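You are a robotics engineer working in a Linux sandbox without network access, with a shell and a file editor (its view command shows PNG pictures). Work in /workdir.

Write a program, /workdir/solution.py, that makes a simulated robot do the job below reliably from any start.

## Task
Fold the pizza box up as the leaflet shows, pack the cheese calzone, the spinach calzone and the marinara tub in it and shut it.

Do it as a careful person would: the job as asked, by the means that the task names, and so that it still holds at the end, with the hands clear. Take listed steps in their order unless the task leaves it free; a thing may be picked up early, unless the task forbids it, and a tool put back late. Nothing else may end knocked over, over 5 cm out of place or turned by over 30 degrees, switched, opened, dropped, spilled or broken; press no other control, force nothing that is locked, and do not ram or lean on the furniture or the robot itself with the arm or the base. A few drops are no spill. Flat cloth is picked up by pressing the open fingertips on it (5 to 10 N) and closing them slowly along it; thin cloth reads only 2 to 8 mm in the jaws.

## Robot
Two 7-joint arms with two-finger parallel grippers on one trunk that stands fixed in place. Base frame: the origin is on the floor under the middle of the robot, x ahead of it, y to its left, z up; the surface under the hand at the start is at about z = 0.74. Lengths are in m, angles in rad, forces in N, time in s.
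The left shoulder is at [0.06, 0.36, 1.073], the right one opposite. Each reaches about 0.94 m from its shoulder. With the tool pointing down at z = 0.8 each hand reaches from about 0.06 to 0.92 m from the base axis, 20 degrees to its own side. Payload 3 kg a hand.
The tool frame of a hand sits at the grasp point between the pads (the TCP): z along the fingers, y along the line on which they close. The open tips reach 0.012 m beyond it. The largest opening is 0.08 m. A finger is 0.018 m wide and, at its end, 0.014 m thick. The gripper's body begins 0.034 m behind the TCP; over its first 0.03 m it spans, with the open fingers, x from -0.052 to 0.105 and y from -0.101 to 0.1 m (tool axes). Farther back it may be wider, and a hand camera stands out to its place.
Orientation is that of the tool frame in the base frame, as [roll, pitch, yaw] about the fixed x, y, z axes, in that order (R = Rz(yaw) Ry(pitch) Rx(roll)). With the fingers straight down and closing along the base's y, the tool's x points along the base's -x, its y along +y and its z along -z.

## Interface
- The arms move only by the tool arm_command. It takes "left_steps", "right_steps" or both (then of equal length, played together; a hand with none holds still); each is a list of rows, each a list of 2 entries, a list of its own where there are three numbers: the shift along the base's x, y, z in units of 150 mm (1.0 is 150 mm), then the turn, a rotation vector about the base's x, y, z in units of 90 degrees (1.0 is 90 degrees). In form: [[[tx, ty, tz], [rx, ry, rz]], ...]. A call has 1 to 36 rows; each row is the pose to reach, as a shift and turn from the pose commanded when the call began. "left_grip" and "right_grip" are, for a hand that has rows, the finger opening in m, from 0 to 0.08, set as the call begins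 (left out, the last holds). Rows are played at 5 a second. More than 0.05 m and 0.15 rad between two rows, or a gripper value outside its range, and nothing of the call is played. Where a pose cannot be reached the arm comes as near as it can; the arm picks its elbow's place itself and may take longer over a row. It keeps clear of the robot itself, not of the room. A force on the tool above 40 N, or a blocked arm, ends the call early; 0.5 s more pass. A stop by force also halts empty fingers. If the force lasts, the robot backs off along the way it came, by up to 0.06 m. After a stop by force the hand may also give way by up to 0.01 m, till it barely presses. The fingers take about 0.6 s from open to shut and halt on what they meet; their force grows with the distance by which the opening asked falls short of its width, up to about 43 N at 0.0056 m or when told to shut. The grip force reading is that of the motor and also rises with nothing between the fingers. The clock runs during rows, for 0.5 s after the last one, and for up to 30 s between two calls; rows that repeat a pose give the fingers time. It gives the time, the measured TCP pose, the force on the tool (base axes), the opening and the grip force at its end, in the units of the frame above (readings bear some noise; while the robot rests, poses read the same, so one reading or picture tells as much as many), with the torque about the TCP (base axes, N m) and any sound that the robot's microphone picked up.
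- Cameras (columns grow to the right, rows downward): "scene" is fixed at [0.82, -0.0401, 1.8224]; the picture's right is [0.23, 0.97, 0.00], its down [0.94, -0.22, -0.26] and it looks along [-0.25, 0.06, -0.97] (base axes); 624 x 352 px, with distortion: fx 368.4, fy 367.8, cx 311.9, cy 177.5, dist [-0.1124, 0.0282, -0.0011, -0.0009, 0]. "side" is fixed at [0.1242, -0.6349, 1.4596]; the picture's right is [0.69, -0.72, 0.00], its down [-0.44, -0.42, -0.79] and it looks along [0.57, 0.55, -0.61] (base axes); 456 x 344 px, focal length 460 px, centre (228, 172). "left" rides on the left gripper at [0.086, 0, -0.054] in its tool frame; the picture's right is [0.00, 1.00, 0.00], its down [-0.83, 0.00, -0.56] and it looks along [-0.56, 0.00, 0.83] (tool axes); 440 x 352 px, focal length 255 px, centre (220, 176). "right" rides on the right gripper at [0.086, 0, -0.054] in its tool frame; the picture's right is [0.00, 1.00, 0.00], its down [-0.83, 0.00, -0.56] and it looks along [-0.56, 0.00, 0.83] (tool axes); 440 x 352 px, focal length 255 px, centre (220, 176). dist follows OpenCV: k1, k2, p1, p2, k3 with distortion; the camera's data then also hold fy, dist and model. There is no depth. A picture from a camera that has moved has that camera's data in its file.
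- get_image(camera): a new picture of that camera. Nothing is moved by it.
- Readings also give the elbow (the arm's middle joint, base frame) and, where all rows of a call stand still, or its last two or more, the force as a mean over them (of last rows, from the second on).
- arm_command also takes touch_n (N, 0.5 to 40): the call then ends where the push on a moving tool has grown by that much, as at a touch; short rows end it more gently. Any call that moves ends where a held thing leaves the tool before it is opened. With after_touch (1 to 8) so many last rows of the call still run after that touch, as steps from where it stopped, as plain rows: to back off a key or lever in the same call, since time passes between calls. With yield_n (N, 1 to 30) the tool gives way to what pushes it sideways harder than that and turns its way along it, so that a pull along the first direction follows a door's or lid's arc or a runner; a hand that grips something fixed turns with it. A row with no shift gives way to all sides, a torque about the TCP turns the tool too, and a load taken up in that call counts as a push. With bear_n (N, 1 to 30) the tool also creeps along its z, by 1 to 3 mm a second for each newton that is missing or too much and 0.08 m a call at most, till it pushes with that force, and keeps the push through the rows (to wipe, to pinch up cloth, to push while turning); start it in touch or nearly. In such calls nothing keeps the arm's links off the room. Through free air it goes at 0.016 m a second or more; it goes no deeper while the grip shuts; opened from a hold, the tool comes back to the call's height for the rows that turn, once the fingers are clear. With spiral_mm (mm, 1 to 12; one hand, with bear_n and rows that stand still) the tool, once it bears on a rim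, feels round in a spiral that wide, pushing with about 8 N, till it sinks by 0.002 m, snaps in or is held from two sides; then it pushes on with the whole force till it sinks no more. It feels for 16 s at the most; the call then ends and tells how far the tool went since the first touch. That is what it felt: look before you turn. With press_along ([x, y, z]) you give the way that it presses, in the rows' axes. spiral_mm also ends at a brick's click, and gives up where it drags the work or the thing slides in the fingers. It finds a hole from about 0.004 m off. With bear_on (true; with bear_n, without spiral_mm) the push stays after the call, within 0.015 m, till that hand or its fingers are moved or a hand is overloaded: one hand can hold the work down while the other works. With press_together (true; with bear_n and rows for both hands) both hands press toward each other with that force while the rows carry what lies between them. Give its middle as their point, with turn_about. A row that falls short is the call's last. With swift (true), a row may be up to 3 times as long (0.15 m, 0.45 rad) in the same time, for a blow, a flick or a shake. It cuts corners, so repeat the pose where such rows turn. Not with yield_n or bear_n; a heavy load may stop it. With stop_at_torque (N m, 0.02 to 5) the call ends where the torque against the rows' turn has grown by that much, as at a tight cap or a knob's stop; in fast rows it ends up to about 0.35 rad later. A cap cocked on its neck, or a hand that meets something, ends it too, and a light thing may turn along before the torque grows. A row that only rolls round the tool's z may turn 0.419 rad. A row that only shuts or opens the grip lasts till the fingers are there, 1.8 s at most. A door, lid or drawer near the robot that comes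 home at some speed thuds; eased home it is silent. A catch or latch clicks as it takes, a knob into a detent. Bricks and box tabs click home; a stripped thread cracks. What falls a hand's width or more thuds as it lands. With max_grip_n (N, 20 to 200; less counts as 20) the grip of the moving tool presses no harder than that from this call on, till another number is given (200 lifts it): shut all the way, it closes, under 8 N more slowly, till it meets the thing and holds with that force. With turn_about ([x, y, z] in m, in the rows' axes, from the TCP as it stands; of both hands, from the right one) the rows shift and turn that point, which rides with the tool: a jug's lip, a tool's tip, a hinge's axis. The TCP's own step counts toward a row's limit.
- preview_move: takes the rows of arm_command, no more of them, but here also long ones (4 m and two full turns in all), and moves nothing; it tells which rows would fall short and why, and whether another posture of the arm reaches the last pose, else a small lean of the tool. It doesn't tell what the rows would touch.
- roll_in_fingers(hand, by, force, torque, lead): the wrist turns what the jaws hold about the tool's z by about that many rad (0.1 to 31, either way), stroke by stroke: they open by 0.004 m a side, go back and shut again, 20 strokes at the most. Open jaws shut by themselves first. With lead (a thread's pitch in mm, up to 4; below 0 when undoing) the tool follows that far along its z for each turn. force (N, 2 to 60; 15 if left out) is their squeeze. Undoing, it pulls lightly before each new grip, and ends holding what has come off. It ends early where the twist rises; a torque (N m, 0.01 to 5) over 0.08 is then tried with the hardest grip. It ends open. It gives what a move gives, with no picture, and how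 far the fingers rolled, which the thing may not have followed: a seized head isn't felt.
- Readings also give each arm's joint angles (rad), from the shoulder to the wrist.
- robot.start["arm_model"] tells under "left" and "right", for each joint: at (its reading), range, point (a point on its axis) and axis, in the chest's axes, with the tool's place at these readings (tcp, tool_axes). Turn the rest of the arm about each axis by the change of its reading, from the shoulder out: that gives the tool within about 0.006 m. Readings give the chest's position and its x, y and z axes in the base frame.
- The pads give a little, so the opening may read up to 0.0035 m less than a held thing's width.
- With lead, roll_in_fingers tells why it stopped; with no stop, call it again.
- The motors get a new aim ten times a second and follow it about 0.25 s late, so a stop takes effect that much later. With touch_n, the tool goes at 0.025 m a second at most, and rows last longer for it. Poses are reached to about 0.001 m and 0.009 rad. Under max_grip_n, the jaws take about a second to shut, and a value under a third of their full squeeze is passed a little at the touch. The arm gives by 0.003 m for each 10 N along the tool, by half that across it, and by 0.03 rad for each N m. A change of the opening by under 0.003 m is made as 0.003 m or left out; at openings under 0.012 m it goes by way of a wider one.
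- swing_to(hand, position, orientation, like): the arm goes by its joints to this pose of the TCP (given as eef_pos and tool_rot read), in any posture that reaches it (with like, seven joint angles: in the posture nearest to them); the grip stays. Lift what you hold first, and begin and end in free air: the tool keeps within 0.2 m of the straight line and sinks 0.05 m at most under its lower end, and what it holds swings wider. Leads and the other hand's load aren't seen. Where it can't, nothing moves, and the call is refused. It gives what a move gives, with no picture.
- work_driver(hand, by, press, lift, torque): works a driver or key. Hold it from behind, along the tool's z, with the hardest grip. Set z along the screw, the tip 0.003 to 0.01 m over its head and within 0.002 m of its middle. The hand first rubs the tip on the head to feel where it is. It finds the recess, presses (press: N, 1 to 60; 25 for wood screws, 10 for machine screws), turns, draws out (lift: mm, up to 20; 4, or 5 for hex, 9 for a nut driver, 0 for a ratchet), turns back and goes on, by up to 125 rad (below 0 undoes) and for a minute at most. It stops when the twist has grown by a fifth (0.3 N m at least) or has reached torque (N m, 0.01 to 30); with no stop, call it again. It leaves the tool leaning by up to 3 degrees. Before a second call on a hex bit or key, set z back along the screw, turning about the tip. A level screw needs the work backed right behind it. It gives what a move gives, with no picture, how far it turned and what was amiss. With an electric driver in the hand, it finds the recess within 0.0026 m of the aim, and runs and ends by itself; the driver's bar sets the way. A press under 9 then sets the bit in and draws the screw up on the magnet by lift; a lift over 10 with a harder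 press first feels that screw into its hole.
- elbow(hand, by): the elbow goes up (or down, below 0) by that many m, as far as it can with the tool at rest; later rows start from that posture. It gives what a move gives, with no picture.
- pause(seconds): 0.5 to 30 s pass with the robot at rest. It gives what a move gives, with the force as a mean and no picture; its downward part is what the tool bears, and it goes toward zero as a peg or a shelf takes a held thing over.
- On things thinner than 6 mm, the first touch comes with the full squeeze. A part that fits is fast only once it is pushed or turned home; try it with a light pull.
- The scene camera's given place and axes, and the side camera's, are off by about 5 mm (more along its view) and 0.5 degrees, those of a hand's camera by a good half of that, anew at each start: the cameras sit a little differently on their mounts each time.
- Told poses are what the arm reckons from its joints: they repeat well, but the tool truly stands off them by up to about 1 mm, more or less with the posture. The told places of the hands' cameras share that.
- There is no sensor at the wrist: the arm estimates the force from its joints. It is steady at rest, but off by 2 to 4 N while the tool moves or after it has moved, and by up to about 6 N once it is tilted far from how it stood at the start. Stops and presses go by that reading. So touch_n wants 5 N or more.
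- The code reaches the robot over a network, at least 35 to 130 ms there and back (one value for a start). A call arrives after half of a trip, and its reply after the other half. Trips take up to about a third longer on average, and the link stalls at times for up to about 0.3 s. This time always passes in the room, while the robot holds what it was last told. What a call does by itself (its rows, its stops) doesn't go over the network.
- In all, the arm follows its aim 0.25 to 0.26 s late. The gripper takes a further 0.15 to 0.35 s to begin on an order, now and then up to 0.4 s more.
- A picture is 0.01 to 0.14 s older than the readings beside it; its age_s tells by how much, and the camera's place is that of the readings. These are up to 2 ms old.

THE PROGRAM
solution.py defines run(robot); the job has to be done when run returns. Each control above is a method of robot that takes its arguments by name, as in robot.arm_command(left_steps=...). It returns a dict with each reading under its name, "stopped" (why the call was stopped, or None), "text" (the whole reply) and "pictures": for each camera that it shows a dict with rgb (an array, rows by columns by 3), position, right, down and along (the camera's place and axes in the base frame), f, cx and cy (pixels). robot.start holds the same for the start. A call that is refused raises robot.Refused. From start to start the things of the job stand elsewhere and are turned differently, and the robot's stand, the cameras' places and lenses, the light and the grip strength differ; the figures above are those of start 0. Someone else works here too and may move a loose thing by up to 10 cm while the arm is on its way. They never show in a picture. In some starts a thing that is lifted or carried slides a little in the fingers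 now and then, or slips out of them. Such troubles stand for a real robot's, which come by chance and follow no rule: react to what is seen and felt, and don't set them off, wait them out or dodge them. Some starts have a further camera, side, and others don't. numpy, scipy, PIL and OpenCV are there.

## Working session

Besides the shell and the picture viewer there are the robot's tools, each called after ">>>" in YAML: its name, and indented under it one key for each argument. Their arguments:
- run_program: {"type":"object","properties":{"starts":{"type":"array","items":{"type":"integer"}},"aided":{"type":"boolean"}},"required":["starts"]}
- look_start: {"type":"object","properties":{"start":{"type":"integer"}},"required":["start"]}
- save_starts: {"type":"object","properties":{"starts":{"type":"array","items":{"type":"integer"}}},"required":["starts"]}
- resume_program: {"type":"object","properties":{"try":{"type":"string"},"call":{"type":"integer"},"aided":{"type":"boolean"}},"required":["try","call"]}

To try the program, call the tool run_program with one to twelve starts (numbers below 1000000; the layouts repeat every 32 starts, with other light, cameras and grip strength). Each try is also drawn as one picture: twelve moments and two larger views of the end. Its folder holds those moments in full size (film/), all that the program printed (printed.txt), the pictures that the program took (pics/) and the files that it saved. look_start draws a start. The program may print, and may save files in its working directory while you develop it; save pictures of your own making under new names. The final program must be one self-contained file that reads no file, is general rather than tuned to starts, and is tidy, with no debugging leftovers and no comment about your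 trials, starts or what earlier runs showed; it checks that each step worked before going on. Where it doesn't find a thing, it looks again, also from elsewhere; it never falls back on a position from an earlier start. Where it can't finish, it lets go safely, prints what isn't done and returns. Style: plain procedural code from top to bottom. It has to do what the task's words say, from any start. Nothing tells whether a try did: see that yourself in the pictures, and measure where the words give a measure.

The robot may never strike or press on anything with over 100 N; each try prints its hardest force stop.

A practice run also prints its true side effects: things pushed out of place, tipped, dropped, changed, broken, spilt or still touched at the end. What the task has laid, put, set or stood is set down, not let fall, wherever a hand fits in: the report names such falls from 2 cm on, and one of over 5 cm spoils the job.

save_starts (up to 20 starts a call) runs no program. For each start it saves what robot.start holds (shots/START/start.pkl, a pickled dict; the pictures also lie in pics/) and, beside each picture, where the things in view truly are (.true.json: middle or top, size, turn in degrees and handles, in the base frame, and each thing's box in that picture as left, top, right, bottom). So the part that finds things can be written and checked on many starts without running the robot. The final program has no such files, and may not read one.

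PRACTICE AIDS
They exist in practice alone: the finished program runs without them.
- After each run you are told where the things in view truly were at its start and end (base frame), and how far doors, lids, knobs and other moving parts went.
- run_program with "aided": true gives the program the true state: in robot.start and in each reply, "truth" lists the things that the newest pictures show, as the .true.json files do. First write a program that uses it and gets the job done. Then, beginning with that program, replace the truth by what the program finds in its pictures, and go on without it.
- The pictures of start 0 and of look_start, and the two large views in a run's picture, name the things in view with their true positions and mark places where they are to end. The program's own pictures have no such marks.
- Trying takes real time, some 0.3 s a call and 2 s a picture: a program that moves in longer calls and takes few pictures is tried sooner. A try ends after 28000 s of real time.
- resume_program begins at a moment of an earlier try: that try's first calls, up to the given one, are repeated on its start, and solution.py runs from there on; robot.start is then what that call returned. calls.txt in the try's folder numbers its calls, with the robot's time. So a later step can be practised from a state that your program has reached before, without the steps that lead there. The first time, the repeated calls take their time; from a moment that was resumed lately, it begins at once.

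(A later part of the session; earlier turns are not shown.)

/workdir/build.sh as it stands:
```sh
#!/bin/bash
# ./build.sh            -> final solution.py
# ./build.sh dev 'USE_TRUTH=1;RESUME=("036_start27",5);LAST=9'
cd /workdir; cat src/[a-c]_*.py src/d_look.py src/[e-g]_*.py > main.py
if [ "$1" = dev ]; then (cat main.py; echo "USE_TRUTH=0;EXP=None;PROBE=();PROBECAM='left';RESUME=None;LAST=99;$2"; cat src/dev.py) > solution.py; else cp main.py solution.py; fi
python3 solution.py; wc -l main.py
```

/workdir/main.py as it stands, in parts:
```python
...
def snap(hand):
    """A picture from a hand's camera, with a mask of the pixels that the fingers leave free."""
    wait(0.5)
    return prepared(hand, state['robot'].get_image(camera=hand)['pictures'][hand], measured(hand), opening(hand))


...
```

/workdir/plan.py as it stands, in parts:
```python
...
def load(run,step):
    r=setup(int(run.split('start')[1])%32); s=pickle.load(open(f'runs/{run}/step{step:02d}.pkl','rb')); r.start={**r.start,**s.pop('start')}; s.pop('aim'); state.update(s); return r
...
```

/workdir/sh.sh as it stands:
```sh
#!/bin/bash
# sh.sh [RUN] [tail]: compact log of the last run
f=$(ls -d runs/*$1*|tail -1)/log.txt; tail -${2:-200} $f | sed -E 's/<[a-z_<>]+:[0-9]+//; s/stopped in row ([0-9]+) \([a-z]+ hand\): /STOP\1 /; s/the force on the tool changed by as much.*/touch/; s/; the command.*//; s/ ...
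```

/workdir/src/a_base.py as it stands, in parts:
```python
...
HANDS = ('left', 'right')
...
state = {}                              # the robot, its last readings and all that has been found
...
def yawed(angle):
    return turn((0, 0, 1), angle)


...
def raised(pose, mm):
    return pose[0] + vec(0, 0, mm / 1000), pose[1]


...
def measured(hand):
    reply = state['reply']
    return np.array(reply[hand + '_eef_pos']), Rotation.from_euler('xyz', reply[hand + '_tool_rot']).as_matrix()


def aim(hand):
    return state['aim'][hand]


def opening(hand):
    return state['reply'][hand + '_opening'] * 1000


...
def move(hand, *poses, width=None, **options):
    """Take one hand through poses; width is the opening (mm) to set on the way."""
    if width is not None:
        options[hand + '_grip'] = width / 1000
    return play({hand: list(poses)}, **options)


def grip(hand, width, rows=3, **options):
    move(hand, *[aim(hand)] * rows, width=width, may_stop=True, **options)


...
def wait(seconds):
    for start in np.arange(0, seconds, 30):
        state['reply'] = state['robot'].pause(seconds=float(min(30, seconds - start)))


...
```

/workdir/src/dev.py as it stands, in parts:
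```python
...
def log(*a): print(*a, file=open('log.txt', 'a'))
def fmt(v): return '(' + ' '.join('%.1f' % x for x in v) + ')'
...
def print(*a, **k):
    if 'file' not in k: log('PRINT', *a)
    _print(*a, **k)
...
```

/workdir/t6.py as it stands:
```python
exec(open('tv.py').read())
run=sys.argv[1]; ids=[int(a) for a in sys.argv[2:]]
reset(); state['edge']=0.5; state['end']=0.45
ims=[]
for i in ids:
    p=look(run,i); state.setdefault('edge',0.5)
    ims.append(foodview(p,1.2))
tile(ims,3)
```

```bash
cd /workdir && for r in runs/057* runs/059* runs/060*; do grep -E "squeeze:|bring:" $r/log.txt | sed -E 's/^\[([0-9]+)\] ([a-z]+):[0-9]+<[^ ]* +[LR]\([^ ]* [^ ]* ([^)]*)\) F\([^)]*\) op([^ ]*).*/\1 \2 \3 \4/' | awk -v r=$r '{ if ($2=="squeeze" && last!="squeeze") {printf "\n%s %s z%s:", substr(r,6), $1, $3; n=0}; if ($2=="squeeze") {s=$4} else { if (n==0) printf " %s ->", s; n++; if (n<=3 || 0) printf " %s", $4}; last=$2 }'; done; echo
```

```text
057_start1 42 z17.1: 44.4/5.0 -> 44.4/4.8 44.4/4.6 44.4/4.7
057_start1 62 z17.0: 45.6/5.2 -> 45.6/4.5 45.6/5.1 45.6/4.9
057_start21 42 z17.2: 44.3/4.1 -> 44.3/4.5 44.3/4.7 44.3/4.3
057_start21 65 z16.6: 45.8/3.8 -> 45.8/3.3 45.8/3.0 45.8/3.4
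057_start21 85 z23.9: 52.5/20.0 -> 52.5/19.9 52.5/19.6 52.5/20.0
057_start21 513 z16.2: 45.8/5.8 -> 45.8/5.4 45.8/4.9 45.8/6.0
057_start21 585 z17.5: 42.4/19.4 -> 42.4/19.5 42.4/19.2 42.4/19.5
057_start21 613 z23.3: 52.5/18.0 -> 52.5/18.7 52.5/17.9 52.5/17.7
057_start4 59 z16.3: 45.6/5.5 -> 45.6/4.9 45.6/5.3 45.6/4.9
057_start4 79 z23.7: 52.0/31.6 -> 52.0/31.4 52.0/31.4 52.0/30.2
057_start4 107 z23.4: 43.7/4.0 -> 43.7/3.9 43.7/3.9 43.7/3.6
057_start4 512 z17.2: 43.7/5.0 -> 43.8/4.7 43.8/5.3 43.8/4.8
057_start4 540 z17.1: 45.4/7.9 -> 45.4/8.2 45.4/8.3 45.4/8.1
057_start4 568 z24.5: 52.0/31.1 -> 52.0/30.9 52.0/31.2 52.0/32.0
059_start10 42 z16.3: 45.3/14.8 -> 45.6/5.0 45.6/5.2 45.6/4.9
059_start10 62 z24.3: 52.8/17.6 -> 52.8/17.3 52.8/17.5 52.8/16.8
059_start10 82 z17.7: 43.8/13.5 -> 41.1/26.0 40.8/26.0 40.8/25.7
059_start10 486 z15.7: 45.6/4.8 -> 45.6/5.2 45.6/5.0 45.6/4.7
059_start10 521 z16.5: 43.5/3.6 -> 43.5/3.7 43.5/3.3 43.5/4.2
059_start10 553 z24.3: 52.8/18.2 -> 52.8/19.0 52.8/18.2 52.8/18.7
059_start19 42 z24.7: 52.7/17.3 -> 52.7/17.5 52.7/17.3 52.7/17.3
059_start19 444 z16.9: 45.5/6.0 -> 45.5/5.9 45.5/5.6 45.5/6.1
059_start19 476 z16.6: 39.8/20.2 -> 39.8/19.6 39.8/19.9 39.8/19.9
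059_start19 510 z23.9: 52.5/17.7 -> 52.5/17.8 52.5/18.0 52.5/17.5
059_start31 63 z17.8: 45.6/3.9 -> 45.6/3.8 45.6/4.1 45.6/4.3
059_start31 463 z20.3: 44.6/3.3 -> 44.6/3.9 44.6/4.5 44.6/4.1
059_start31 493 z16.6: 42.2/19.0 -> 42.2/19.9 42.2/18.8 42.2/19.5
059_start31 524 z17.2: 45.6/4.3 -> 45.6/3.9 45.6/4.3 45.6/3.8
059_start31 556 z24.6: 52.8/17.5 -> 52.8/18.1 52.8/18.0 52.6/17.9
059_start32 416 z16.0: 45.6/4.6 -> 45.6/4.7 45.6/3.9 45.6/3.6
059_start32 447 z16.6: 46.8/0.1 -> 44.8/2.9 44.8/2.8 44.8/3.2
059_start32 475 z23.7: 52.6/18.6 -> 52.6/18.2 52.6/18.0 52.6/18.4
059_start33 42 z17.0: 44.8/3.1 -> 44.8/3.0 44.8/3.6 44.8/3.2
059_start33 62 z16.6: 45.6/7.2 -> 45.6/8.1 45.6/7.3 45.6/7.6
059_start33 448 z16.4: 45.6/5.7 -> 45.6/5.1 45.6/5.2 45.6/6.1
059_start33 479 z16.4: 44.1/6.0 -> 44.1/6.3 44.1/5.7 44.1/6.3
059_start33 519 z24.1: 52.8/16.5 -> 52.8/16.8 52.8/16.5 52.8/16.9
060_start15 42 z17.0: 44.8/3.4 -> 44.8/3.0 44.8/3.1 44.8/2.8
060_start15 62 z15.7: 45.6/6.6 -> 45.6/7.4 45.6/6.5 45.6/6.9
060_start15 83 z24.7: 52.8/18.4 -> 52.8/18.7 52.8/19.0 52.8/18.3
060_start15 498 z17.0: 45.2/9.0 -> 45.2/8.5 42.9/0.0
060_start15 526 z15.8: 45.6/5.2 -> 45.6/5.0 45.6/5.0 45.6/5.4
060_start15 557 z17.4: 44.8/2.9 -> 44.8/2.5 44.8/2.9 44.8/2.5
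060_start15 586 z24.5: 52.4/19.0 -> 52.4/18.9 52.4/18.4 52.4/17.6
060_start16 42 z16.9: 43.9/7.5 -> 43.9/7.1 43.9/7.0 43.9/7.0
060_start16 62 z18.0: 45.8/2.5 -> 45.8/2.9 45.8/2.7 45.8/3.0
060_start16 468 z16.7: 46.0/2.5 -> 46.0/2.2 46.0/2.5 46.0/3.0
060_start16 496 z16.1: 42.4/19.3 -> 42.4/19.3 42.4/19.6 42.4/19.3
060_start16 524 z23.9: 52.7/18.2 -> 52.7/18.6 52.7/18.3 52.7/18.6
060_start38 42 z16.9: 45.0/3.1 -> 45.0/3.0 45.0/2.0 45.0/2.4
060_start38 62 z15.9: 45.4/6.4 -> 45.4/6.1 45.4/6.8 45.4/5.9
060_start38 92 z16.5: 45.4/6.4 -> 45.4/6.2 45.4/6.4 45.4/6.6
060_start38 538 z16.3: 43.8/6.8 -> 43.8/6.5 43.8/6.6 43.8/6.5
060_start38 567 z17.1: 45.4/7.0 -> 45.4/5.9 45.4/6.9 45.4/6.4
060_start38 595 z24.2: 52.5/14.7 -> 52.0/41.3 51.8/41.2 51.8/41.9
060_start44 42 z23.8: 52.9/17.6 -> 52.9/18.1 52.9/17.6 52.9/18.1
060_start44 436 z17.9: 43.7/3.1 -> 43.7/2.6 43.7/3.0 43.7/2.4
060_start44 469 z16.5: 45.3/12.1 -> 45.5/6.3 45.5/6.3 45.5/6.6
060_start44 501 z16.7: 40.3/21.9 -> 40.0/22.1 40.0/21.6 40.0/21.6
060_start44 539 z24.1: 52.0/30.4 -> 52.0/30.0 52.0/29.6 52.0/29.5
060_start56 42 z16.3: 45.5/9.6 -> 45.8/2.9 45.8/2.5 45.8/3.2
060_start56 62 z24.3: 52.5/18.5 -> 52.5/18.2 52.5/18.1 52.5/18.2
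060_start56 82 z16.9: 42.6/19.6 -> 41.5/16.9 41.5/17.2 41.5/17.8
060_start56 515 z16.0: 44.7/0.0 -> 44.7/0.5
060_start56 559 z20.2: 44.7/0.6 -> 44.7/0.1
060_start7 42 z16.8: 45.6/6.6 -> 45.6/6.4 45.6/6.5 45.6/6.7
060_start7 62 z24.2: 54.5/0.0 -> 51.6/41.1 51.6/40.4 51.6/41.0
060_start7 82 z21.1: 44.6/4.1 -> 44.6/4.3 44.6/4.0 44.6/3.6
060_start7 497 z16.7: 45.6/4.4 -> 45.6/4.5 45.6/4.7 45.6/4.4
060_start7 529 z16.3: 44.2/5.9 -> 44.2/5.7 44.2/5.2 44.2/5.4
060_start7 604 z24.3: 51.8/40.6 -> 51.6/41.0 51.6/40.9 51.6/40.4
```

```bash
cd /workdir && cat > exp.py <<'E'
state['aim']={h:measured(h) for h in HANDS}
def rd(tag):
    r=state['reply']; log(tag,'op %.1f F %.1f'%(opening('left'),r['left_finger_force']), fmt(r['left_contact_force']))
def sweepw(ws):
    for w in ws:
        grip('left',w+5,rows=1); grip('left',w,rows=1); a=(opening('left'),state['reply']['left_finger_force'])
        wait(0.5); b=(opening('left'),state['reply']['left_finger_force']); wait(1.0)
        log('XX cmd',w,'%.1f/%.1f'%a,'%.1f/%.1f'%b,'%.1f/%.1f'%(opening('left'),state['reply']['left_finger_force']))
grip('left',55,rows=1,max_grip_n=20)
sweepw([46,45,44.4,44.4,44.4,43.7,43.7,43,43,42.3,42.3,41.6,41,40])
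sweepw([46,45,44.4,44.4,43.7,43.7,43])
grip('left',50); grip('left',0,max_grip_n=200); wait(5); rd('XX hard')
grip('left',55,rows=1,max_grip_n=20); wait(2)
sweepw([46,45,44.4,44.4,43.7,43.7,43,43,42.3,41.6])
grip('left',78); move('left',raised(aim('left'),60)); snap('left')
LAST=-1
E
./build.sh dev 'RESUME=["060_start56",11];EXP="exp.py"'; grep -E "^51[3-9] " runs/060_start56/calls.txt
```

```text
1627 main.py
513 1235.8 s arm_command
514 1236.6 s arm_command
515 1238.0 s arm_command
516 1239.0 s arm_command
517 1241.8 s arm_command
518 1242.8 s pause
519 1244.2 s arm_command
```

>>> resume_program:
  try: "060_start56"
  call: 514
  aided: true

```text
start 56: the program ran to its end; ended at 1410 s after 134 calls; force stops 1, the hardest at 40 N; side effects: none; picture: runs/061_start56/film.png
truly, at the start (base frame, m): pizza box middle [0.658, -0.294, 0.741], turned -172.0 degrees; cheese calzone middle [0.652, 0.1, 0.753], turned -6.0 degrees; pizza box inside top [0.658, -0.296, 0.743], turned -172.0 degrees; spinach calzone middle [0.74, 0.006, 0.753], turned -174.0 degrees; marinara tub middle [0.874, 0.048, 0.754], turned 100.0 degrees; pizza box right side middle [0.541, -0.311, 0.741], turned to 0.0 degrees (shut 90.0, open 0.0); pizza box right front ear middle [0.524, -0.189, 0.741], turned to -0.0 degrees (shut 90.0, open 0.0); pizza box right back ear middle [0.558, -0.432, 0.741], turned to 0.0 degrees (shut 90.0, open 0.0); pizza box front wall middle [0.641, -0.172, 0.741], turned to -0.0 degrees (shut 90.0, open 0.0); pizza box back wall middle [0.675, -0.416, 0.741], turned to -0.0 degrees (shut 90.0, open 0.0); pizza box wall top middle [0.637, -0.143, 0.741], turned to -0.0 degrees (shut 90.0, open 0.0); pizza box left side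 middle [0.775, -0.278, 0.741], turned to 0.0 degrees (shut 90.0, open 0.0); pizza box inner wall middle [0.633, -0.114, 0.741], turned to -0.0 degrees (shut 90.0, open 0.0); pizza box left front ear middle [0.758, -0.157, 0.741], turned to -0.0 degrees (shut 90.0, open 0.0); pizza box left back ear middle [0.792, -0.399, 0.741], turned to 0.0 degrees (shut 90.0, open 0.0); pizza box right lid wing middle [0.585, -0.552, 0.741], turned to 0.0 degrees (shut 90.0, open 0.0)
truly, at the end (base frame, m): pizza box middle [0.6, 0.0, 0.741], turned 90.0 degrees; cheese calzone middle [0.651, 0.286, 0.753], turned -7.0 degrees; pizza box inside top [0.599, 0.0, 0.743], turned 90.0 degrees; spinach calzone middle [0.532, 0.225, 0.753], turned 156.0 degrees; marinara tub middle [0.814, 0.285, 0.754], turned 101.0 degrees; pizza box right side middle [0.6, 0.091, 0.768], turned to 89.2 degrees (shut 90.0, open 0.0); pizza box right back ear middle [0.504, 0.062, 0.768], turned to 83.7 degrees (shut 90.0, open 0.0); pizza box right lid wing middle [0.383, 0.098, 0.829], turned to 55.4 degrees (shut 90.0, open 0.0); pizza box right front ear middle [0.694, 0.062, 0.768], turned to 89.6 degrees (shut 90.0, open 0.0); pizza box back wall middle [0.481, -0.001, 0.755], turned to 29.8 degrees (shut 90.0, open 0.0); pizza box lid middle [0.378, -0.001, 0.812], turned to -0.6 degrees (shut 90.0, open 0.0); pizza box wall top middle [0.694, 0.0, 0.795], turned to 90.4 degrees (shut 90.0, open 0.0); pizza box inner wall middle [0.69, 0.0, 0.768], turned to 88.8 degrees (shut 90.0, open 0.0); pizza box front wall middle [0.697, 0.0, 0.768], turned to 89.5 degrees (shut 90.0, open 0.0); pizza box left back ear middle [0.504, -0.064, 0.768], turned to 83.7 degrees (shut 90.0, open 0.0);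 pizza box left side middle [0.601, -0.092, 0.768], turned to 89.2 degrees (shut 90.0, open 0.0)
truly, parts that move: pizza box right side turns from 90 (shut) to 0 (open) degrees: 0 at the start, 0 to 102.7 on the way, 89.2 at the end; pizza box right front ear turns from 90 (shut) to 0 (open) degrees: -0 at the start, -0.6 to 107.5 on the way, 89.6 at the end; pizza box right back ear turns from 90 (shut) to 0 (open) degrees: 0 at the start, 0 to 122.8 on the way, 83.7 at the end; pizza box front wall turns from 90 (shut) to 0 (open) degrees: -0 at the start, -0 to 99.9 on the way, 89.5 at the end; pizza box back wall turns from 90 (shut) to 0 (open) degrees: -0 at the start, -0.6 to 36.7 on the way, 29.8 at the end; pizza box wall top turns from 90 (shut) to 0 (open) degrees: -0 at the start, -0 to 98.3 on the way, 90.4 at the end; pizza box left side turns from 90 (shut) to 0 (open) degrees: 0 at the start, 0 to 102.3 on the way, 89.2 at the end; pizza box inner wall turns from 90 (shut) to 0 (open) degrees: -0 at the start, -0 to 110.2 on the way, 88.8 at the end
```

```bash
cd /workdir && grep XX runs/061_start56/log.txt; python3 t6.py 061_start56 1; ls runs/061_start56/looks
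```

```text
XX cmd 46 45.5/0.1 45.5/0.0 45.5/0.0
XX cmd 45 44.9/0.5 44.9/0.8 44.9/0.6
XX cmd 44.4 43.5/3.9 43.5/3.6 43.5/4.0
XX cmd 44.4 44.7/0.1 44.9/1.1 44.7/0.5
XX cmd 44.4 43.5/3.9 43.5/3.8 43.5/3.5
XX cmd 43.7 44.4/2.1 44.4/1.6 44.4/1.5
XX cmd 43.7 44.1/2.6 44.1/2.3 44.1/1.6
XX cmd 43 44.1/2.0 44.1/2.2 44.1/2.0
XX cmd 43 44.1/2.2 44.1/2.2 44.1/2.2
XX cmd 42.3 43.5/3.6 43.5/3.4 43.5/4.0
XX cmd 42.3 43.8/2.6 43.8/3.2 43.8/3.3
XX cmd 41.6 43.5/3.9 43.5/4.1 43.5/4.1
XX cmd 41 43.2/5.8 43.2/6.0 43.2/6.3
XX cmd 40 42.9/6.5 42.9/6.4 42.9/7.0
XX cmd 46 45.8/0.0 45.8/0.0 45.8/0.1
XX cmd 45 44.9/0.2 44.9/0.1 44.9/0.2
XX cmd 44.4 44.4/2.1 44.4/1.1 44.4/0.8
XX cmd 44.4 44.7/1.4 44.7/0.2 44.7/0.5
XX cmd 43.7 44.4/0.7 44.4/1.4 44.4/1.0
XX cmd 43.7 44.1/1.9 44.1/1.8 44.1/1.4
XX cmd 43 44.1/2.3 44.1/2.3 44.1/2.6
XX hard op 39.7 F 20.2 (-1.1 -1.1 1.1)
XX cmd 46 45.5/0.1 45.5/0.1 45.5/0.1
XX cmd 45 44.7/0.1 44.7/0.1 44.7/0.0
XX cmd 44.4 44.7/0.1 44.7/0.1 44.7/0.1
XX cmd 44.4 44.7/0.0 44.7/0.0 44.7/0.0
XX cmd 43.7 43.5/0.0 43.5/0.0 43.5/0.0
XX cmd 43.7 43.5/0.0 43.5/0.1 43.5/0.1
XX cmd 43 42.9/0.3 42.9/0.7 42.9/1.0
XX cmd 43 42.9/0.1 42.9/0.9 42.9/0.7
XX cmd 42.3 42.6/1.5 42.6/1.8 42.6/1.1
XX cmd 41.6 42.3/1.9 42.3/2.0 42.3/1.4
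001.pkl
```

```bash
cd /workdir && for a in 057_start21:585 059_start10:82 059_start19:476 059_start31:493 060_start16:496 060_start44:501 060_start56:82 060_start44:469 059_start10:42 060_start7:62 060_start38:595; do r=${a%:*}; c=${a#*:}; echo -n "$a: "; grep -A12 "^\[$c\]" runs/$r/log.txt | grep -E "squeeze|bring" | head -9 | sed -E 's/^\[([0-9]+)\] ([a-z]+):([0-9]+).* op([^ ]*)(.*)/\1 \4 \5/' | cut -c1-60 | tr '\n' ';'; echo; grep -E -A3 "^$c " runs/$r/calls.txt | awk '{printf "%s ", $2}'; echo; done; grep -E -A3 "^515 " runs/060_start56/calls.txt;  grep -E -A3 "^42 " runs/060_start56/calls.txt
```

```text
057_start21:585: 585 55.6/0.1 ;586 49.8/0.1 ;587 42.4/19.4  stopped in row 1 (left hand): the held thing ;589 42.4/19.5 ;590 42.4/19.2 ;591 42.4/19.5 ;592 42.4/19.6 ;593 42.4/19.5 ;594 42.4/19.5 ;
1324.5 1325.5 1326.8 1327.9 
059_start10:82: 82 54.6/0.1 ;83 49.5/0.0 ;84 45.0/2.7 ;86 49.2/0.0 ;87 43.8/13.5 ;89 41.1/26.0  stopped in row 1 (left hand): the held thing l;90 40.8/26.0 ;91 40.8/25.7 ;92 40.8/25.3 ;
147.1 148.2 149.2 150.3 
059_start19:476: 476 55.5/0.1 ;477 49.5/0.1 ;478 41.3/18.2  stopped in row 1 (left hand): the held thing ;480 48.5/0.2 ;481 43.5/2.3 ;483 47.5/0.1 ;484 39.8/20.2  stopped in row 1 (left hand): the held thing ;486 39.8/19.6 ;487 39.8/19.9 ;
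1211.1 1212.4 1214.0 1215.2 
059_start31:493: 493 55.7/0.0 ;494 49.9/0.0 ;495 42.2/19.0  stopped in row 1 (left hand): the held thing ;497 42.2/19.9 ;498 42.2/18.8 ;499 42.2/19.5 ;500 42.2/19.7 ;501 42.2/19.7 ;502 42.2/19.0 ;
1207.2 1208.2 1209.4 1210.5 
060_start16:496: 496 55.9/0.1 ;497 48.9/0.1 ;498 42.4/19.3  stopped in row 1 (left hand): the held thing ;500 42.4/19.3 ;501 42.4/19.6 ;502 42.4/19.3 ;503 42.4/19.3 ;504 42.4/19.6 ;505 42.4/19.3 ;
1241.9 1243.1 1244.4 1245.5 
060_start44:501: 501 55.4/0.1 ;502 49.5/0.0 ;503 44.6/0.4 ;505 48.8/0.0 ;506 44.2/2.0 ;508 48.3/0.0 ;509 40.3/21.9  stopped in row 1 (left hand): the held thing ;511 40.0/22.1 ;512 40.0/21.6 ;
1204.2 1205.1 1206.0 1207.1 
060_start56:82: 82 55.4/0.0 ;83 49.3/0.0 ;84 45.2/1.8 ;86 49.3/0.0 ;87 42.6/19.6  stopped in row 1 (left hand): the held thing l;89 41.5/16.9 ;90 41.5/17.2 ;91 41.5/17.8 ;92 41.5/17.4 ;
150.9 151.9 153.1 154.2 
060_start44:469: 469 55.7/0.0 ;470 49.7/0.1 ;471 45.3/12.1 ;473 45.5/6.3 ;474 45.5/6.3 ;475 45.5/6.6 ;476 45.5/6.3 ;477 45.5/6.8 ;478 45.5/6.1 ;
1158.3 1159.4 1160.4 1161.4 
059_start10:42: 42 55.8/0.2 ;43 51.0/0.0 ;44 45.3/14.8 ;46 45.6/5.0 ;47 45.6/5.2 ;48 45.6/4.9 ;49 45.6/4.5 ;50 45.6/4.7 ;51 45.6/4.9 ;
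87.1 88.3 89.2 90.3 
060_start7:62: 62 62.4/0.0 ;63 58.6/0.0 ;64 54.5/0.0 ;66 51.6/41.1 ;67 51.6/40.4 ;68 51.6/41.0 ;69 51.6/41.0 ;70 51.6/40.8 ;71 51.6/41.1 ;
117.0 118.2 119.2 120.2 
060_start38:595: 595 62.6/0.1 ;596 58.6/0.1 ;597 52.5/14.7 ;599 52.0/41.3  stopped in row 1 (left hand): the held thing ;600 51.8/41.2 ;601 51.8/41.9 ;602 51.8/41.3 ;603 51.8/41.5 ;604 51.8/41.0 ;
1406.5 1407.5 1408.5 1409.6 
515 1238.0 s arm_command
516 1239.0 s arm_command
517 1241.8 s arm_command
518 1242.8 s pause
42 85.3 s arm_command
43 86.2 s arm_command
44 87.2 s arm_command
45 88.3 s pause
```

```bash
cd /workdir
cat > exp.py <<'E'
state['aim']={h:measured(h) for h in HANDS}
def now(): return '%.1f/%.1f'%(opening('left'),state['reply']['left_finger_force'])+('S' if state['reply']['stopped'] else '')
def trial(w,gap,rows,**o):
    grip('left',w+gap,rows=1,**o); grip('left',w,rows=rows); a=now(); wait(0.5); return a+'>'+now()
grip('left',55,rows=1)
for tag,gap,rows,o in (('free5',5,1,{}),('free3.3',3.3,1,{}),('free10',10,1,{}),('free5r4',5,4,{}),('lim5',5,1,dict(max_grip_n=20))):
    log('XX',tag,*[trial(44.4,gap,rows,**o) for _ in range(14)])
LAST=-1
E
./build.sh dev 'RESUME=["060_start38",1];EXP="exp.py"'; ./sh.sh 060_start38 2000 | grep -E "^\[(41|61)\]"
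```

```text
1627 main.py
[41] carry:952 L(76.9 272.4 16.9) F(0.5 0.8 -0.4) op80/0.2
[61] carry:952 L(-98.6 283.1 15.9) F(1.3 1.3 -0.5) op78.1/0.1
```

>>> resume_program:
  try: "060_start38"
  call: 61
  aided: true

```text
start 38: the program ran to its end; ended at 412 s after 211 calls; force stops 0; side effects: calzone is still touched; picture: runs/062_start38/film.png
truly, at the start (base frame, m): pizza box middle [0.636, -0.235, 0.741], turned -173.0 degrees; cheese calzone middle [0.504, 0.034, 0.753], turned -98.0 degrees; pizza box inside top [0.636, -0.237, 0.743], turned -173.0 degrees; spinach calzone middle [0.68, 0.045, 0.753], turned 29.0 degrees; marinara tub middle [0.72, 0.232, 0.754], turned 127.0 degrees; pizza box right side middle [0.519, -0.25, 0.741], turned to 0.0 degrees (shut 90.0, open 0.0); pizza box right back ear middle [0.534, -0.371, 0.741], turned to 0.0 degrees (shut 90.0, open 0.0); pizza box right front ear middle [0.504, -0.128, 0.741], turned to -0.0 degrees (shut 90.0, open 0.0); pizza box back wall middle [0.651, -0.358, 0.741], turned to -0.0 degrees (shut 90.0, open 0.0); pizza box front wall middle [0.621, -0.113, 0.741], turned to -0.0 degrees (shut 90.0, open 0.0); pizza box wall top middle [0.617, -0.083, 0.741], turned to -0.0 degrees (shut 90.0, open 0.0); pizza box left side middle [0.753, -0.221, 0.741], turned to 0.0 degrees (shut 90.0, open 0.0); pizza box inner wall middle [0.614, -0.054, 0.741], turned to -0.0 degrees (shut 90.0, open 0.0); pizza box right lid wing middle [0.559, -0.491, 0.741], turned to 0.0 degrees (shut 90.0, open 0.0); pizza box left back ear middle [0.768, -0.342, 0.741], turned to 0.0 degrees (shut 90.0, open 0.0); pizza box left front ear middle [0.738, -0.099, 0.741], turned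 to -0.0 degrees (shut 90.0, open 0.0)
truly, at the end (base frame, m): pizza box middle [0.636, -0.235, 0.741], turned -173.0 degrees; cheese calzone middle [0.503, 0.034, 0.753], turned -99.0 degrees; pizza box inside top [0.636, -0.237, 0.743], turned -173.0 degrees; spinach calzone middle [0.622, 0.285, 0.753], turned 29.0 degrees; marinara tub middle [0.72, 0.232, 0.754], turned 127.0 degrees; pizza box inner wall middle [0.614, -0.054, 0.741], turned to -0.0 degrees (shut 90.0, open 0.0); pizza box right front ear middle [0.504, -0.128, 0.741], turned to -0.0 degrees (shut 90.0, open 0.0); pizza box wall top middle [0.617, -0.083, 0.741], turned to -0.0 degrees (shut 90.0, open 0.0); pizza box front wall middle [0.621, -0.113, 0.741], turned to -0.0 degrees (shut 90.0, open 0.0); pizza box left front ear middle [0.738, -0.099, 0.741], turned to -0.0 degrees (shut 90.0, open 0.0); pizza box right side middle [0.519, -0.25, 0.741], turned to 0.0 degrees (shut 90.0, open 0.0); pizza box right lid wing middle [0.559, -0.491, 0.741], turned to 0.0 degrees (shut 90.0, open 0.0); pizza box left side middle [0.753, -0.221, 0.741], turned to 0.0 degrees (shut 90.0, open 0.0); pizza box right back ear middle [0.534, -0.371, 0.741], turned to 0.0 degrees (shut 90.0, open 0.0); pizza box lid flap middle [0.679, -0.587, 0.741], turned to 0.0 degrees (shut 90.0, open 0.0); pizza box lid middle [0.666, -0.475, 0.741], turned to 0.0 degrees (shut 90.0, open 0.0)
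truly, parts that move: pizza box right side turns from 90 (shut) to 0 (open) degrees: 0 at the start, 0 to 0 on the way, 0 at the end; pizza box right back ear turns from 90 (shut) to 0 (open) degrees: 0 at the start, 0 to 0 on the way, 0 at the end; pizza box right front ear turns from 90 (shut) to 0 (open) degrees: -0 at the start, -0 to -0 on the way, -0 at the end; pizza box back wall turns from 90 (shut) to 0 (open) degrees: -0 at the start, -0 to -0 on the way, -0 at the end; pizza box front wall turns from 90 (shut) to 0 (open) degrees: -0 at the start, -0 to -0 on the way, -0 at the end; pizza box wall top turns from 90 (shut) to 0 (open) degrees: -0 at the start, -0 to -0 on the way, -0 at the end; pizza box left side turns from 90 (shut) to 0 (open) degrees: 0 at the start, 0 to 0 on the way, 0 at the end; pizza box inner wall turns from 90 (shut) to 0 (open) degrees: -0 at the start, -0 to -0 on the way, -0 at the end
```

```bash
cd /workdir && grep XX runs/062_start38/log.txt
```

```text
XX free5 45.4/6.6>45.4/6.6 45.6/4.8>45.6/5.7 45.4/5.9>45.4/5.7 45.4/5.9>45.4/5.5 45.4/5.5>45.4/5.5 45.4/5.9>45.4/5.1 45.4/6.1>45.4/5.6 45.4/5.4>45.4/6.0 45.1/15.9>45.4/6.1 45.6/5.6>45.6/5.5 45.6/5.2>45.6/5.3 45.6/6.1>45.6/5.4 45.6/5.8>45.6/5.7 45.6/5.3>45.6/5.9
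XX free3.3 45.6/5.6>45.6/6.2 45.6/5.2>45.6/5.4 45.0/16.0>45.6/5.6 45.0/16.5>45.6/5.7 45.1/4.6>45.6/5.3 45.3/4.2>45.6/5.3 45.1/15.6>45.6/5.6 45.1/3.9>45.6/5.5 45.1/15.9>45.6/5.8 45.1/16.2>45.6/6.0 45.1/16.2>45.6/5.8 45.3/4.0>45.6/5.4 45.0/16.1>45.6/5.5 45.1/4.0>45.6/5.4
XX free10 45.6/5.6>45.6/5.9 45.6/5.0>45.6/5.0 45.1/16.5>45.4/5.5 45.4/6.0>45.4/5.3 45.1/16.0>45.4/5.8 45.6/5.2>45.6/5.5 45.4/5.5>45.4/5.8 45.6/5.9>45.6/5.7 45.1/16.5>45.4/5.7 45.6/5.4>45.6/5.4 45.4/5.5>45.4/6.4 45.6/4.9>45.6/5.5 45.1/16.5>45.4/5.8 45.1/16.1>45.4/5.5
XX free5r4 45.4/5.4>45.4/5.4 45.4/5.8>45.4/5.8 45.4/6.4>45.4/5.9 45.4/5.6>45.4/5.9 45.4/5.3>45.4/5.7 45.4/5.5>45.4/5.3 45.6/5.6>45.6/5.5 45.6/5.2>45.6/5.5 45.6/5.6>45.6/5.4 45.6/5.2>45.6/5.7 45.6/5.1>45.6/5.7 45.6/5.6>45.6/5.4 45.6/5.3>45.6/5.1 45.6/5.6>45.6/5.6
XX lim5 45.6/5.8>45.6/5.7 45.6/5.7>45.6/5.7 45.6/5.6>45.6/5.5 45.6/5.2>45.6/5.3 45.6/4.9>45.6/5.4 45.6/5.6>45.6/5.2 45.6/5.2>45.6/5.0 45.1/16.8>45.6/5.4 45.6/5.4>45.6/5.4 45.6/5.4>45.6/5.5 45.6/5.5>45.6/5.5 45.6/5.7>45.6/5.9 45.6/6.0>45.6/5.3 45.6/5.8>45.6/5.5
```

```bash
cd /workdir && ./sh.sh 061 400 | grep -B3 -E "XX cmd 44.4 43.5|XX hard|STOP" | cut -c1-170 | head -50; grep -h -E "left the tool" runs/0[56]*/log.txt | sed -E 's/^\[[0-9]+\] ([a-z_]+):.* op([^ ]*).*stopped/\1 \2/' | cut -c1-220 | sort | uniq -c | head -50
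```

```text
XX cmd 45 44.9/0.5 44.9/0.8 44.9/0.6
[517] sweepw:6 L(-226.5 -69.6 16) F(1.1 -1.5 0.6) op49/0
[518] sweepw:6 L(-226.6 -69.6 16.1) F(0.7 -1.4 0.9) op43.5/3.9
XX cmd 44.4 43.5/3.9 43.5/3.6 43.5/4
--
XX cmd 44.4 44.7/0.1 44.9/1.1 44.7/0.5
[525] sweepw:6 L(-226.6 -69.6 16) F(1 -1.3 0.8) op49.9/0.2
[526] sweepw:6 L(-226.6 -69.6 16.1) F(0.7 -1.3 1) op43.5/3.9
XX cmd 44.4 43.5/3.9 43.5/3.8 43.5/3.5
--
XX cmd 43 44.1/2.3 44.1/2.3 44.1/2.6
[593] <run:1704 L(-226.6 -69.7 15.9) F(0.8 -1.2 1) op50.2/0.2
[594] <run:1704 L(-226.7 -69.7 15.9) F(1.1 -1 1) op39.7/19.7
XX hard op 39.7 F 20.2 (-1.1 -1.1 1.1)
      1 bring 41.1/26.0 in row 1 (left hand): the held thing left the tool; the commanded pose is now the measured one
      1 bring 42.9/0.0 in row 2 (left hand): the held thing left the tool; the commanded pose is now the measured one
      1 bring 51.6/41.0 in row 1 (left hand): the held thing left the tool; the commanded pose is now the measured one
      1 bring 52.0/30.9 in row 1 (left hand): the held thing left the tool; the commanded pose is now the measured one
      1 bring 52.0/31.4 in row 1 (left hand): the held thing left the tool; the commanded pose is now the measured one
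      1 bring 52.0/41.3 in row 1 (left hand): the held thing left the tool; the commanded pose is now the measured one
      1 bring 52.2/0.1 in row 3 (left hand): the held thing left the tool; the commanded pose is now the measured one
      1 close 0.0/16.1 in row 6 (left hand): the held thing left the tool; the commanded pose is now the measured one
      1 close 0.0/16.4 in row 5 (left hand): the held thing left the tool; the commanded pose is now the measured one
      1 close 0.0/19.2 in row 4 (left hand): the held thing left the tool; the commanded pose is now the measured one
      1 close 0.0/19.4 in row 5 (left hand): the held thing left the tool; the commanded pose is now the measured one
      1 close 0.0/20.1 in row 5 (left hand): the held thing left the tool; the commanded pose is now the measured one
      1 close 0.0/20.2 in row 4 (left hand): the held thing left the tool; the commanded pose is now the measured one
      1 close 0.0/21.5 in row 5 (left hand): the held thing left the tool; the commanded pose is now the measured one
      1 close 0.0/21.9 in row 4 (left hand): the held thing left the tool; the commanded pose is now the measured one
      1 close 0.0/22.2 in row 3 (left hand): the held thing left the tool; the commanded pose is now the measured one
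      1 close 0.0/25.0 in row 4 (left hand): the held thing left the tool; the commanded pose is now the measured one
      1 close 0.0/25.1 in row 5 (left hand): the held thing left the tool; the commanded pose is now the measured one
      1 close 0.0/25.3 in row 4 (left hand): the held thing left the tool; the commanded pose is now the measured one
      1 close 0.0/25.4 in row 4 (left hand): the held thing left the tool; the commanded pose is now the measured one
      1 close 0.0/29.6 in row 3 (left hand): the held thing left the tool; the commanded pose is now the measured one
      1 close 0.0/29.6 in row 4 (left hand): the held thing left the tool; the commanded pose is now the measured one
      1 close 0.0/29.9 in row 3 (left hand): the held thing left the tool; the commanded pose is now the measured one
      1 close 0.0/30.0 in row 4 (left hand): the held thing left the tool; the commanded pose is now the measured one
      1 close 0.0/33.1 in row 2 (left hand): the held thing left the tool; the commanded pose is now the measured one
      2 close 0.0/33.2 in row 3 (left hand): the held thing left the tool; the commanded pose is now the measured one
      1 close 0.0/33.5 in row 4 (left hand): the held thing left the tool; the commanded pose is now the measured one
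      1 squeeze 39.8/20.2 in row 1 (left hand): the held thing left the tool; the commanded pose is now the measured one
      1 squeeze 40.3/21.9 in row 1 (left hand): the held thing left the tool; the commanded pose is now the measured one
      1 squeeze 40.9/23.0 in row 1 (left hand): the held thing left the tool; the commanded pose is now the measured one
      1 squeeze 41.3/18.2 in row 1 (left hand): the held thing left the tool; the commanded pose is now the measured one
      1 squeeze 42.2/19.0 in row 1 (left hand): the held thing left the tool; the commanded pose is now the measured one
      1 squeeze 42.4/19.3 in row 1 (left hand): the held thing left the tool; the commanded pose is now the measured one
      1 squeeze 42.4/19.4 in row 1 (left hand): the held thing left the tool; the commanded pose is now the measured one
      1 squeeze 42.6/19.6 in row 1 (left hand): the held thing left the tool; the commanded pose is now the measured one
      1 squeeze 43.8/6.8 in row 1 (left hand): the held thing left the tool; the commanded pose is now the measured one
      1 squeeze 44.1/6.0 in row 1 (left hand): the held thing left the tool; the commanded pose is now the measured one
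      1 squeeze 44.9/0.4 in row 1 (left hand): the held thing left the tool; the commanded pose is now the measured one
      1 squeeze 52.0/30.4 in row 1 (left hand): the held thing left the tool; the commanded pose is now the measured one
```

```bash
cd /workdir && cat > exp.py <<'E'
state['aim']={h:measured(h) for h in HANDS}
home=aim('left'); rng=np.random.default_rng(0)
def now(): return '%.1f/%.0f'%(opening('left'),state['reply']['left_finger_force'])+('S' if state['reply']['stopped'] else '')
def trial(w,k,**o):
    grip('left',62,rows=1,max_grip_n=200)
    s=(-1)**k
    move('left',(home[0]+home[1][:,1]*0.0012*s,yawed(2*s)@home[1]),may_stop=True)
    grip('left',w+11,rows=1,**o); grip('left',w+5,rows=1); grip('left',w,rows=1); a=now(); wait(0.5); return a+'>'+now()
log('XX free',*[trial(44.4 if k%3 else 43.7,k) for k in range(45)])
log('XX lim',*[trial(44.4 if k%3 else 43.7,k,max_grip_n=20) for k in range(30)])
LAST=-1
E
./build.sh dev 'RESUME=["060_start38",1];EXP="exp.py"'
```

```text
1627 main.py
```

>>> resume_program:
  try: "060_start38"
  call: 41
  aided: true

```text
start 38: the program ran to its end; ended at 590 s after 450 calls; force stops 0; side effects: calzone broken; calzone is still touched; picture: runs/063_start38/film.png
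truly, at the start (base frame, m): pizza box middle [0.636, -0.235, 0.741], turned -173.0 degrees; cheese calzone middle [0.504, 0.034, 0.753], turned -98.0 degrees; pizza box inside top [0.636, -0.237, 0.743], turned -173.0 degrees; spinach calzone middle [0.68, 0.045, 0.753], turned 29.0 degrees; marinara tub middle [0.72, 0.232, 0.754], turned 127.0 degrees; pizza box right side middle [0.519, -0.25, 0.741], turned to 0.0 degrees (shut 90.0, open 0.0); pizza box right back ear middle [0.534, -0.371, 0.741], turned to 0.0 degrees (shut 90.0, open 0.0); pizza box right front ear middle [0.504, -0.128, 0.741], turned to -0.0 degrees (shut 90.0, open 0.0); pizza box back wall middle [0.651, -0.358, 0.741], turned to -0.0 degrees (shut 90.0, open 0.0); pizza box front wall middle [0.621, -0.113, 0.741], turned to -0.0 degrees (shut 90.0, open 0.0); pizza box wall top middle [0.617, -0.083, 0.741], turned to -0.0 degrees (shut 90.0, open 0.0); pizza box left side middle [0.753, -0.221, 0.741], turned to 0.0 degrees (shut 90.0, open 0.0); pizza box inner wall middle [0.614, -0.054, 0.741], turned to -0.0 degrees (shut 90.0, open 0.0); pizza box right lid wing middle [0.559, -0.491, 0.741], turned to 0.0 degrees (shut 90.0, open 0.0); pizza box left back ear middle [0.768, -0.342, 0.741], turned to 0.0 degrees (shut 90.0, open 0.0); pizza box left front ear middle [0.738, -0.099, 0.741], turned to -0.0 degrees (shut 90.0, open 0.0)
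truly, at the end (base frame, m): pizza box middle [0.636, -0.235, 0.741], turned -173.0 degrees; cheese calzone middle [0.504, 0.034, 0.753], turned -98.0 degrees; pizza box inside top [0.636, -0.237, 0.743], turned -173.0 degrees; spinach calzone middle [0.682, 0.043, 0.753], turned 31.0 degrees; marinara tub middle [0.72, 0.232, 0.754], turned 127.0 degrees; pizza box inner wall middle [0.614, -0.054, 0.741], turned to -0.0 degrees (shut 90.0, open 0.0); pizza box wall top middle [0.617, -0.083, 0.741], turned to -0.0 degrees (shut 90.0, open 0.0); pizza box left front ear middle [0.738, -0.099, 0.741], turned to -0.0 degrees (shut 90.0, open 0.0); pizza box front wall middle [0.621, -0.113, 0.741], turned to -0.0 degrees (shut 90.0, open 0.0); pizza box right front ear middle [0.504, -0.128, 0.741], turned to -0.0 degrees (shut 90.0, open 0.0); pizza box left side middle [0.753, -0.221, 0.741], turned to 0.0 degrees (shut 90.0, open 0.0); box leaflet middle [0.893, -0.18, 0.873], turned -89.0 degrees; pizza box right side middle [0.519, -0.25, 0.741], turned to 0.0 degrees (shut 90.0, open 0.0); pizza box right lid wing middle [0.559, -0.491, 0.741], turned to 0.0 degrees (shut 90.0, open 0.0); pizza box left back ear middle [0.768, -0.342, 0.741], turned to 0.0 degrees (shut 90.0, open 0.0); pizza box right back ear middle [0.534, -0.371, 0.741], turned to 0.0 degrees (shut 90.0, open 0.0)
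truly, parts that move: pizza box right side turns from 90 (shut) to 0 (open) degrees: 0 at the start, 0 to 0 on the way, 0 at the end; pizza box right back ear turns from 90 (shut) to 0 (open) degrees: 0 at the start, 0 to 0 on the way, 0 at the end; pizza box right front ear turns from 90 (shut) to 0 (open) degrees: -0 at the start, -0 to -0 on the way, -0 at the end; pizza box back wall turns from 90 (shut) to 0 (open) degrees: -0 at the start, -0 to -0 on the way, -0 at the end; pizza box front wall turns from 90 (shut) to 0 (open) degrees: -0 at the start, -0 to -0 on the way, -0 at the end; pizza box wall top turns from 90 (shut) to 0 (open) degrees: -0 at the start, -0 to -0 on the way, -0 at the end; pizza box left side turns from 90 (shut) to 0 (open) degrees: 0 at the start, 0 to 0 on the way, 0 at the end; pizza box inner wall turns from 90 (shut) to 0 (open) degrees: -0 at the start, -0 to -0 on the way, -0 at the end
```

```bash
cd /workdir && grep XX runs/063_start38/log.txt
```

```text
XX free 44.2/6>44.2/6 45.0/3>45.0/3 44.8/4>44.8/4 44.0/15>44.6/6 43.8/6>43.8/7 45.0/5>45.0/5 39.4/24S>43.8/0 44.8/0>44.8/0 44.8/0>44.8/0 43.8/0>43.8/0 45.0/0>45.0/0 45.0/0>45.0/0 43.8/0>43.8/0 45.0/0>45.0/0 45.0/0>45.0/0 43.8/0>43.8/0 45.0/0>45.0/0 45.0/0>45.0/0 43.8/1>43.8/1 43.8/0>43.8/0 43.8/0>43.8/0 43.8/0>43.8/0 43.8/0>43.8/0 44.0/0>44.0/0 44.0/0>44.0/0 44.0/1>44.0/0 44.0/0>44.0/0 44.0/0>44.0/0 44.0/0>44.0/0 44.0/0>44.0/0 44.0/0>44.0/0 44.0/0>44.0/0 44.0/0>44.0/0 44.0/0>44.0/0 44.0/0>44.0/0 44.2/0>44.2/0 44.2/0>44.2/0 44.2/0>44.2/0 44.2/0>44.2/0 44.2/0>44.2/0 44.2/0>44.2/0 44.2/0>44.2/0 44.2/0>44.2/0 44.2/0>44.2/0 44.2/0>44.2/0
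XX lim 44.2/0>44.2/0 44.0/0>44.0/0 44.0/0>44.0/0 43.8/0>43.8/0 43.8/0>43.8/0 44.0/0>44.0/0 44.0/0>44.0/0 44.2/0>44.2/0 44.2/0>44.2/0 43.5/1>43.5/1 43.8/0>43.8/0 44.6/0>44.6/0 43.5/0>43.5/0 44.5/0>44.5/0 46.6/0>43.5/0 43.7/0>43.7/0 46.7/0>43.7/0 43.8/0>43.8/1 43.8/0>43.8/0 43.8/1>43.8/0 44.2/0>44.2/0 44.2/0>44.2/0 44.5/0>44.5/0 44.3/1>44.3/0 43.4/0>43.4/0 44.3/0>44.3/0 44.3/0>44.3/0 43.5/0>43.5/1 44.5/0>44.5/0 44.5/0>44.5/0
```

```bash
cd /workdir && for r in runs/057* runs/059* runs/060*; do echo -n "$r pinch: "; grep -E "^\[[0-9]+\] pinch" $r/log.txt | sed -E 's/^[^ ]* [^ ]* +([LR])[^F]*F[^o]*op([^ ]*).*/\1\2/' | head -7 | tr '\n' ' '; echo; done; python3 - <<'E'
import json,glob
for n in (0,1,6,24):
    for f in glob.glob(f'/workdir/shots/{n}/pics/*scene.true.json'):
        d=json.load(open(f)); d=d if isinstance(d,list) else d.get('things',d)
        print(n,[(t['name'],t.get('size')) for t in d if 'calz' in t['name'] or 'tub' in t['name']])
E
python3 - <<'E'
import pickle
q=pickle.load(open('/workdir/runs/061_start56/looks/001.pkl','rb')); print([t for k,t in q['T'].items() if 'calz' in k])
E
```

```text
runs/057_start0 pinch: L2.6/42.9 L2.6/43.3 L2.6/42.8 R2.6/43.5 L2.6/42.8 R2.6/43.1 R2.6/42.9 
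runs/057_start1 pinch: L2.4/37.3 L2.4/37.0 L2.4/37.0 R2.4/37.9 L2.4/36.5 R2.4/37.0 R2.4/37.0 
runs/057_start21 pinch: L2.7/25.1 L2.7/25.0 L2.7/25.1 R2.9/25.1 L2.7/24.8 R2.7/25.4 R2.7/24.7 
runs/057_start4 pinch: L2.7/32.1 L2.7/31.7 L2.7/32.1 R2.7/32.0 L2.7/31.8 R2.7/31.8 R2.5/32.2 
runs/059_start10 pinch: L2.7/38.0 L2.7/38.1 L2.7/37.6 R2.7/38.0 L2.7/38.2 R2.7/38.4 R2.7/37.9 
runs/059_start15 pinch: 
runs/059_start19 pinch: L2.7/28.2 L2.7/27.7 L2.7/28.3 R2.7/27.7 L2.7/28.0 R2.7/28.9 R2.7/28.2 
runs/059_start31 pinch: L2.9/25.0 L2.6/25.0 L2.6/24.6 R2.9/24.8 L2.6/25.4 R2.6/25.5 R2.6/24.7 
runs/059_start32 pinch: L2.8/33.0 L2.8/33.4 L2.8/33.2 R2.8/32.9 L2.8/32.7 R2.5/33.2 R2.5/33.1 
runs/059_start33 pinch: L2.7/43.1 L2.7/43.0 L2.7/43.0 R2.7/42.9 L2.7/43.3 R2.7/43.0 R2.7/43.4 
runs/060_start15 pinch: L2.7/32.4 L2.7/32.6 L2.7/31.6 R2.7/31.9 L2.7/32.4 R2.7/32.0 R2.7/31.7 
runs/060_start16 pinch: L2.7/25.1 L2.7/25.1 L2.7/24.9 R2.9/25.0 L2.7/25.7 R2.7/24.5 R2.7/25.2 
runs/060_start38 pinch: L2.6/42.9 L2.6/42.7 L2.6/43.1 R2.6/43.1 L2.6/42.3 R2.6/43.8 R2.6/42.9 
runs/060_start44 pinch: L2.8/31.1 L2.8/30.7 L2.8/31.1 R2.8/31.3 L2.8/30.7 R2.5/31.2 R2.5/30.9 
runs/060_start56 pinch: L2.9/23.5 L2.9/23.3 L2.9/22.8 R2.9/23.2 L2.9/22.6 R2.6/23.4 R2.6/23.1 
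runs/060_start7 pinch: L2.6/43.3 L2.6/43.4 L2.6/43.1 R2.6/43.5 L2.6/43.1 R2.4/43.0 R2.4/43.3 
0 [('cheese calzone', [0.104, 0.046, 0.026]), ('spinach calzone', [0.104, 0.046, 0.026]), ('marinara tub', [0.054, 0.054, 0.029])]
1 [('cheese calzone', [0.104, 0.046, 0.026]), ('spinach calzone', [0.104, 0.046, 0.026]), ('marinara tub', [0.054, 0.054, 0.029])]
6 [('cheese calzone', [0.104, 0.046, 0.026]), ('spinach calzone', [0.104, 0.046, 0.026]), ('marinara tub', [0.054, 0.054, 0.029])]
24 [('cheese calzone', [0.104, 0.046, 0.026]), ('spinach calzone', [0.104, 0.046, 0.026]), ('marinara tub', [0.054, 0.054, 0.029])]
[{'name': 'cheese calzone', 'centre': [0.651, 0.286, 0.753], 'size': [0.104, 0.046, 0.026], 'yaw': -7.0, 'tilt': 0, 'foot_top_z': [0.74, 0.766]}, {'name': 'spinach calzone', 'centre': [0.532, 0.225, 0.753], 'size': [0.104, 0.046, 0.026], 'yaw': 156.0, 'tilt': 0, 'foot_top_z': [0.74, 0.766]}]
```

```bash
cd /workdir
cat > exp.py <<'E'
state['aim']={h:measured(h) for h in HANDS}
home=aim('left')
def now(): return '%.1f/%.0f'%(opening('left'),state['reply']['left_finger_force'])+('S' if state['reply']['stopped'] else '')
def M0(w): grip('left',w,rows=1)
def M1(w): move('left',raised(aim('left'),0.8),width=w,may_stop=True)
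def M2(w): grip('left',w,rows=5)
w=44.2; out={m:[] for m in (M0,M1,M2)}; seq=[]
for k in range(120):
    m=(M1,M2,M0)[k%3] if k>=30 else M1
    s=(-1)**k
    move('left',(home[0]+home[1][:,1]*0.001*s,yawed(1.5*s)@home[1]),width=w+12,may_stop=True)
    grip('left',w+5,rows=1); m(w); a=now(); o1=opening('left'); wait(1.0); b=now(); f=state['reply']['left_finger_force']
    ev=min(o1,opening('left'))<w-0.9 or f>12
    seq.append(f"{m.__name__[1]}:{w:.1f}:{a}>{b}"+('!!!' if ev else '')); out[m].append(ev)
    if f<1: w-=0.7
    elif f<3: w-=0.3
    elif 6.5<f<12: w+=0.3
log('XX',*seq); log('XX',{m.__name__:(sum(v),len(v)) for m,v in out.items()})
LAST=-1
E
./build.sh dev 'RESUME=["060_start38",1];EXP="exp.py"'
```

```text
1627 main.py
```

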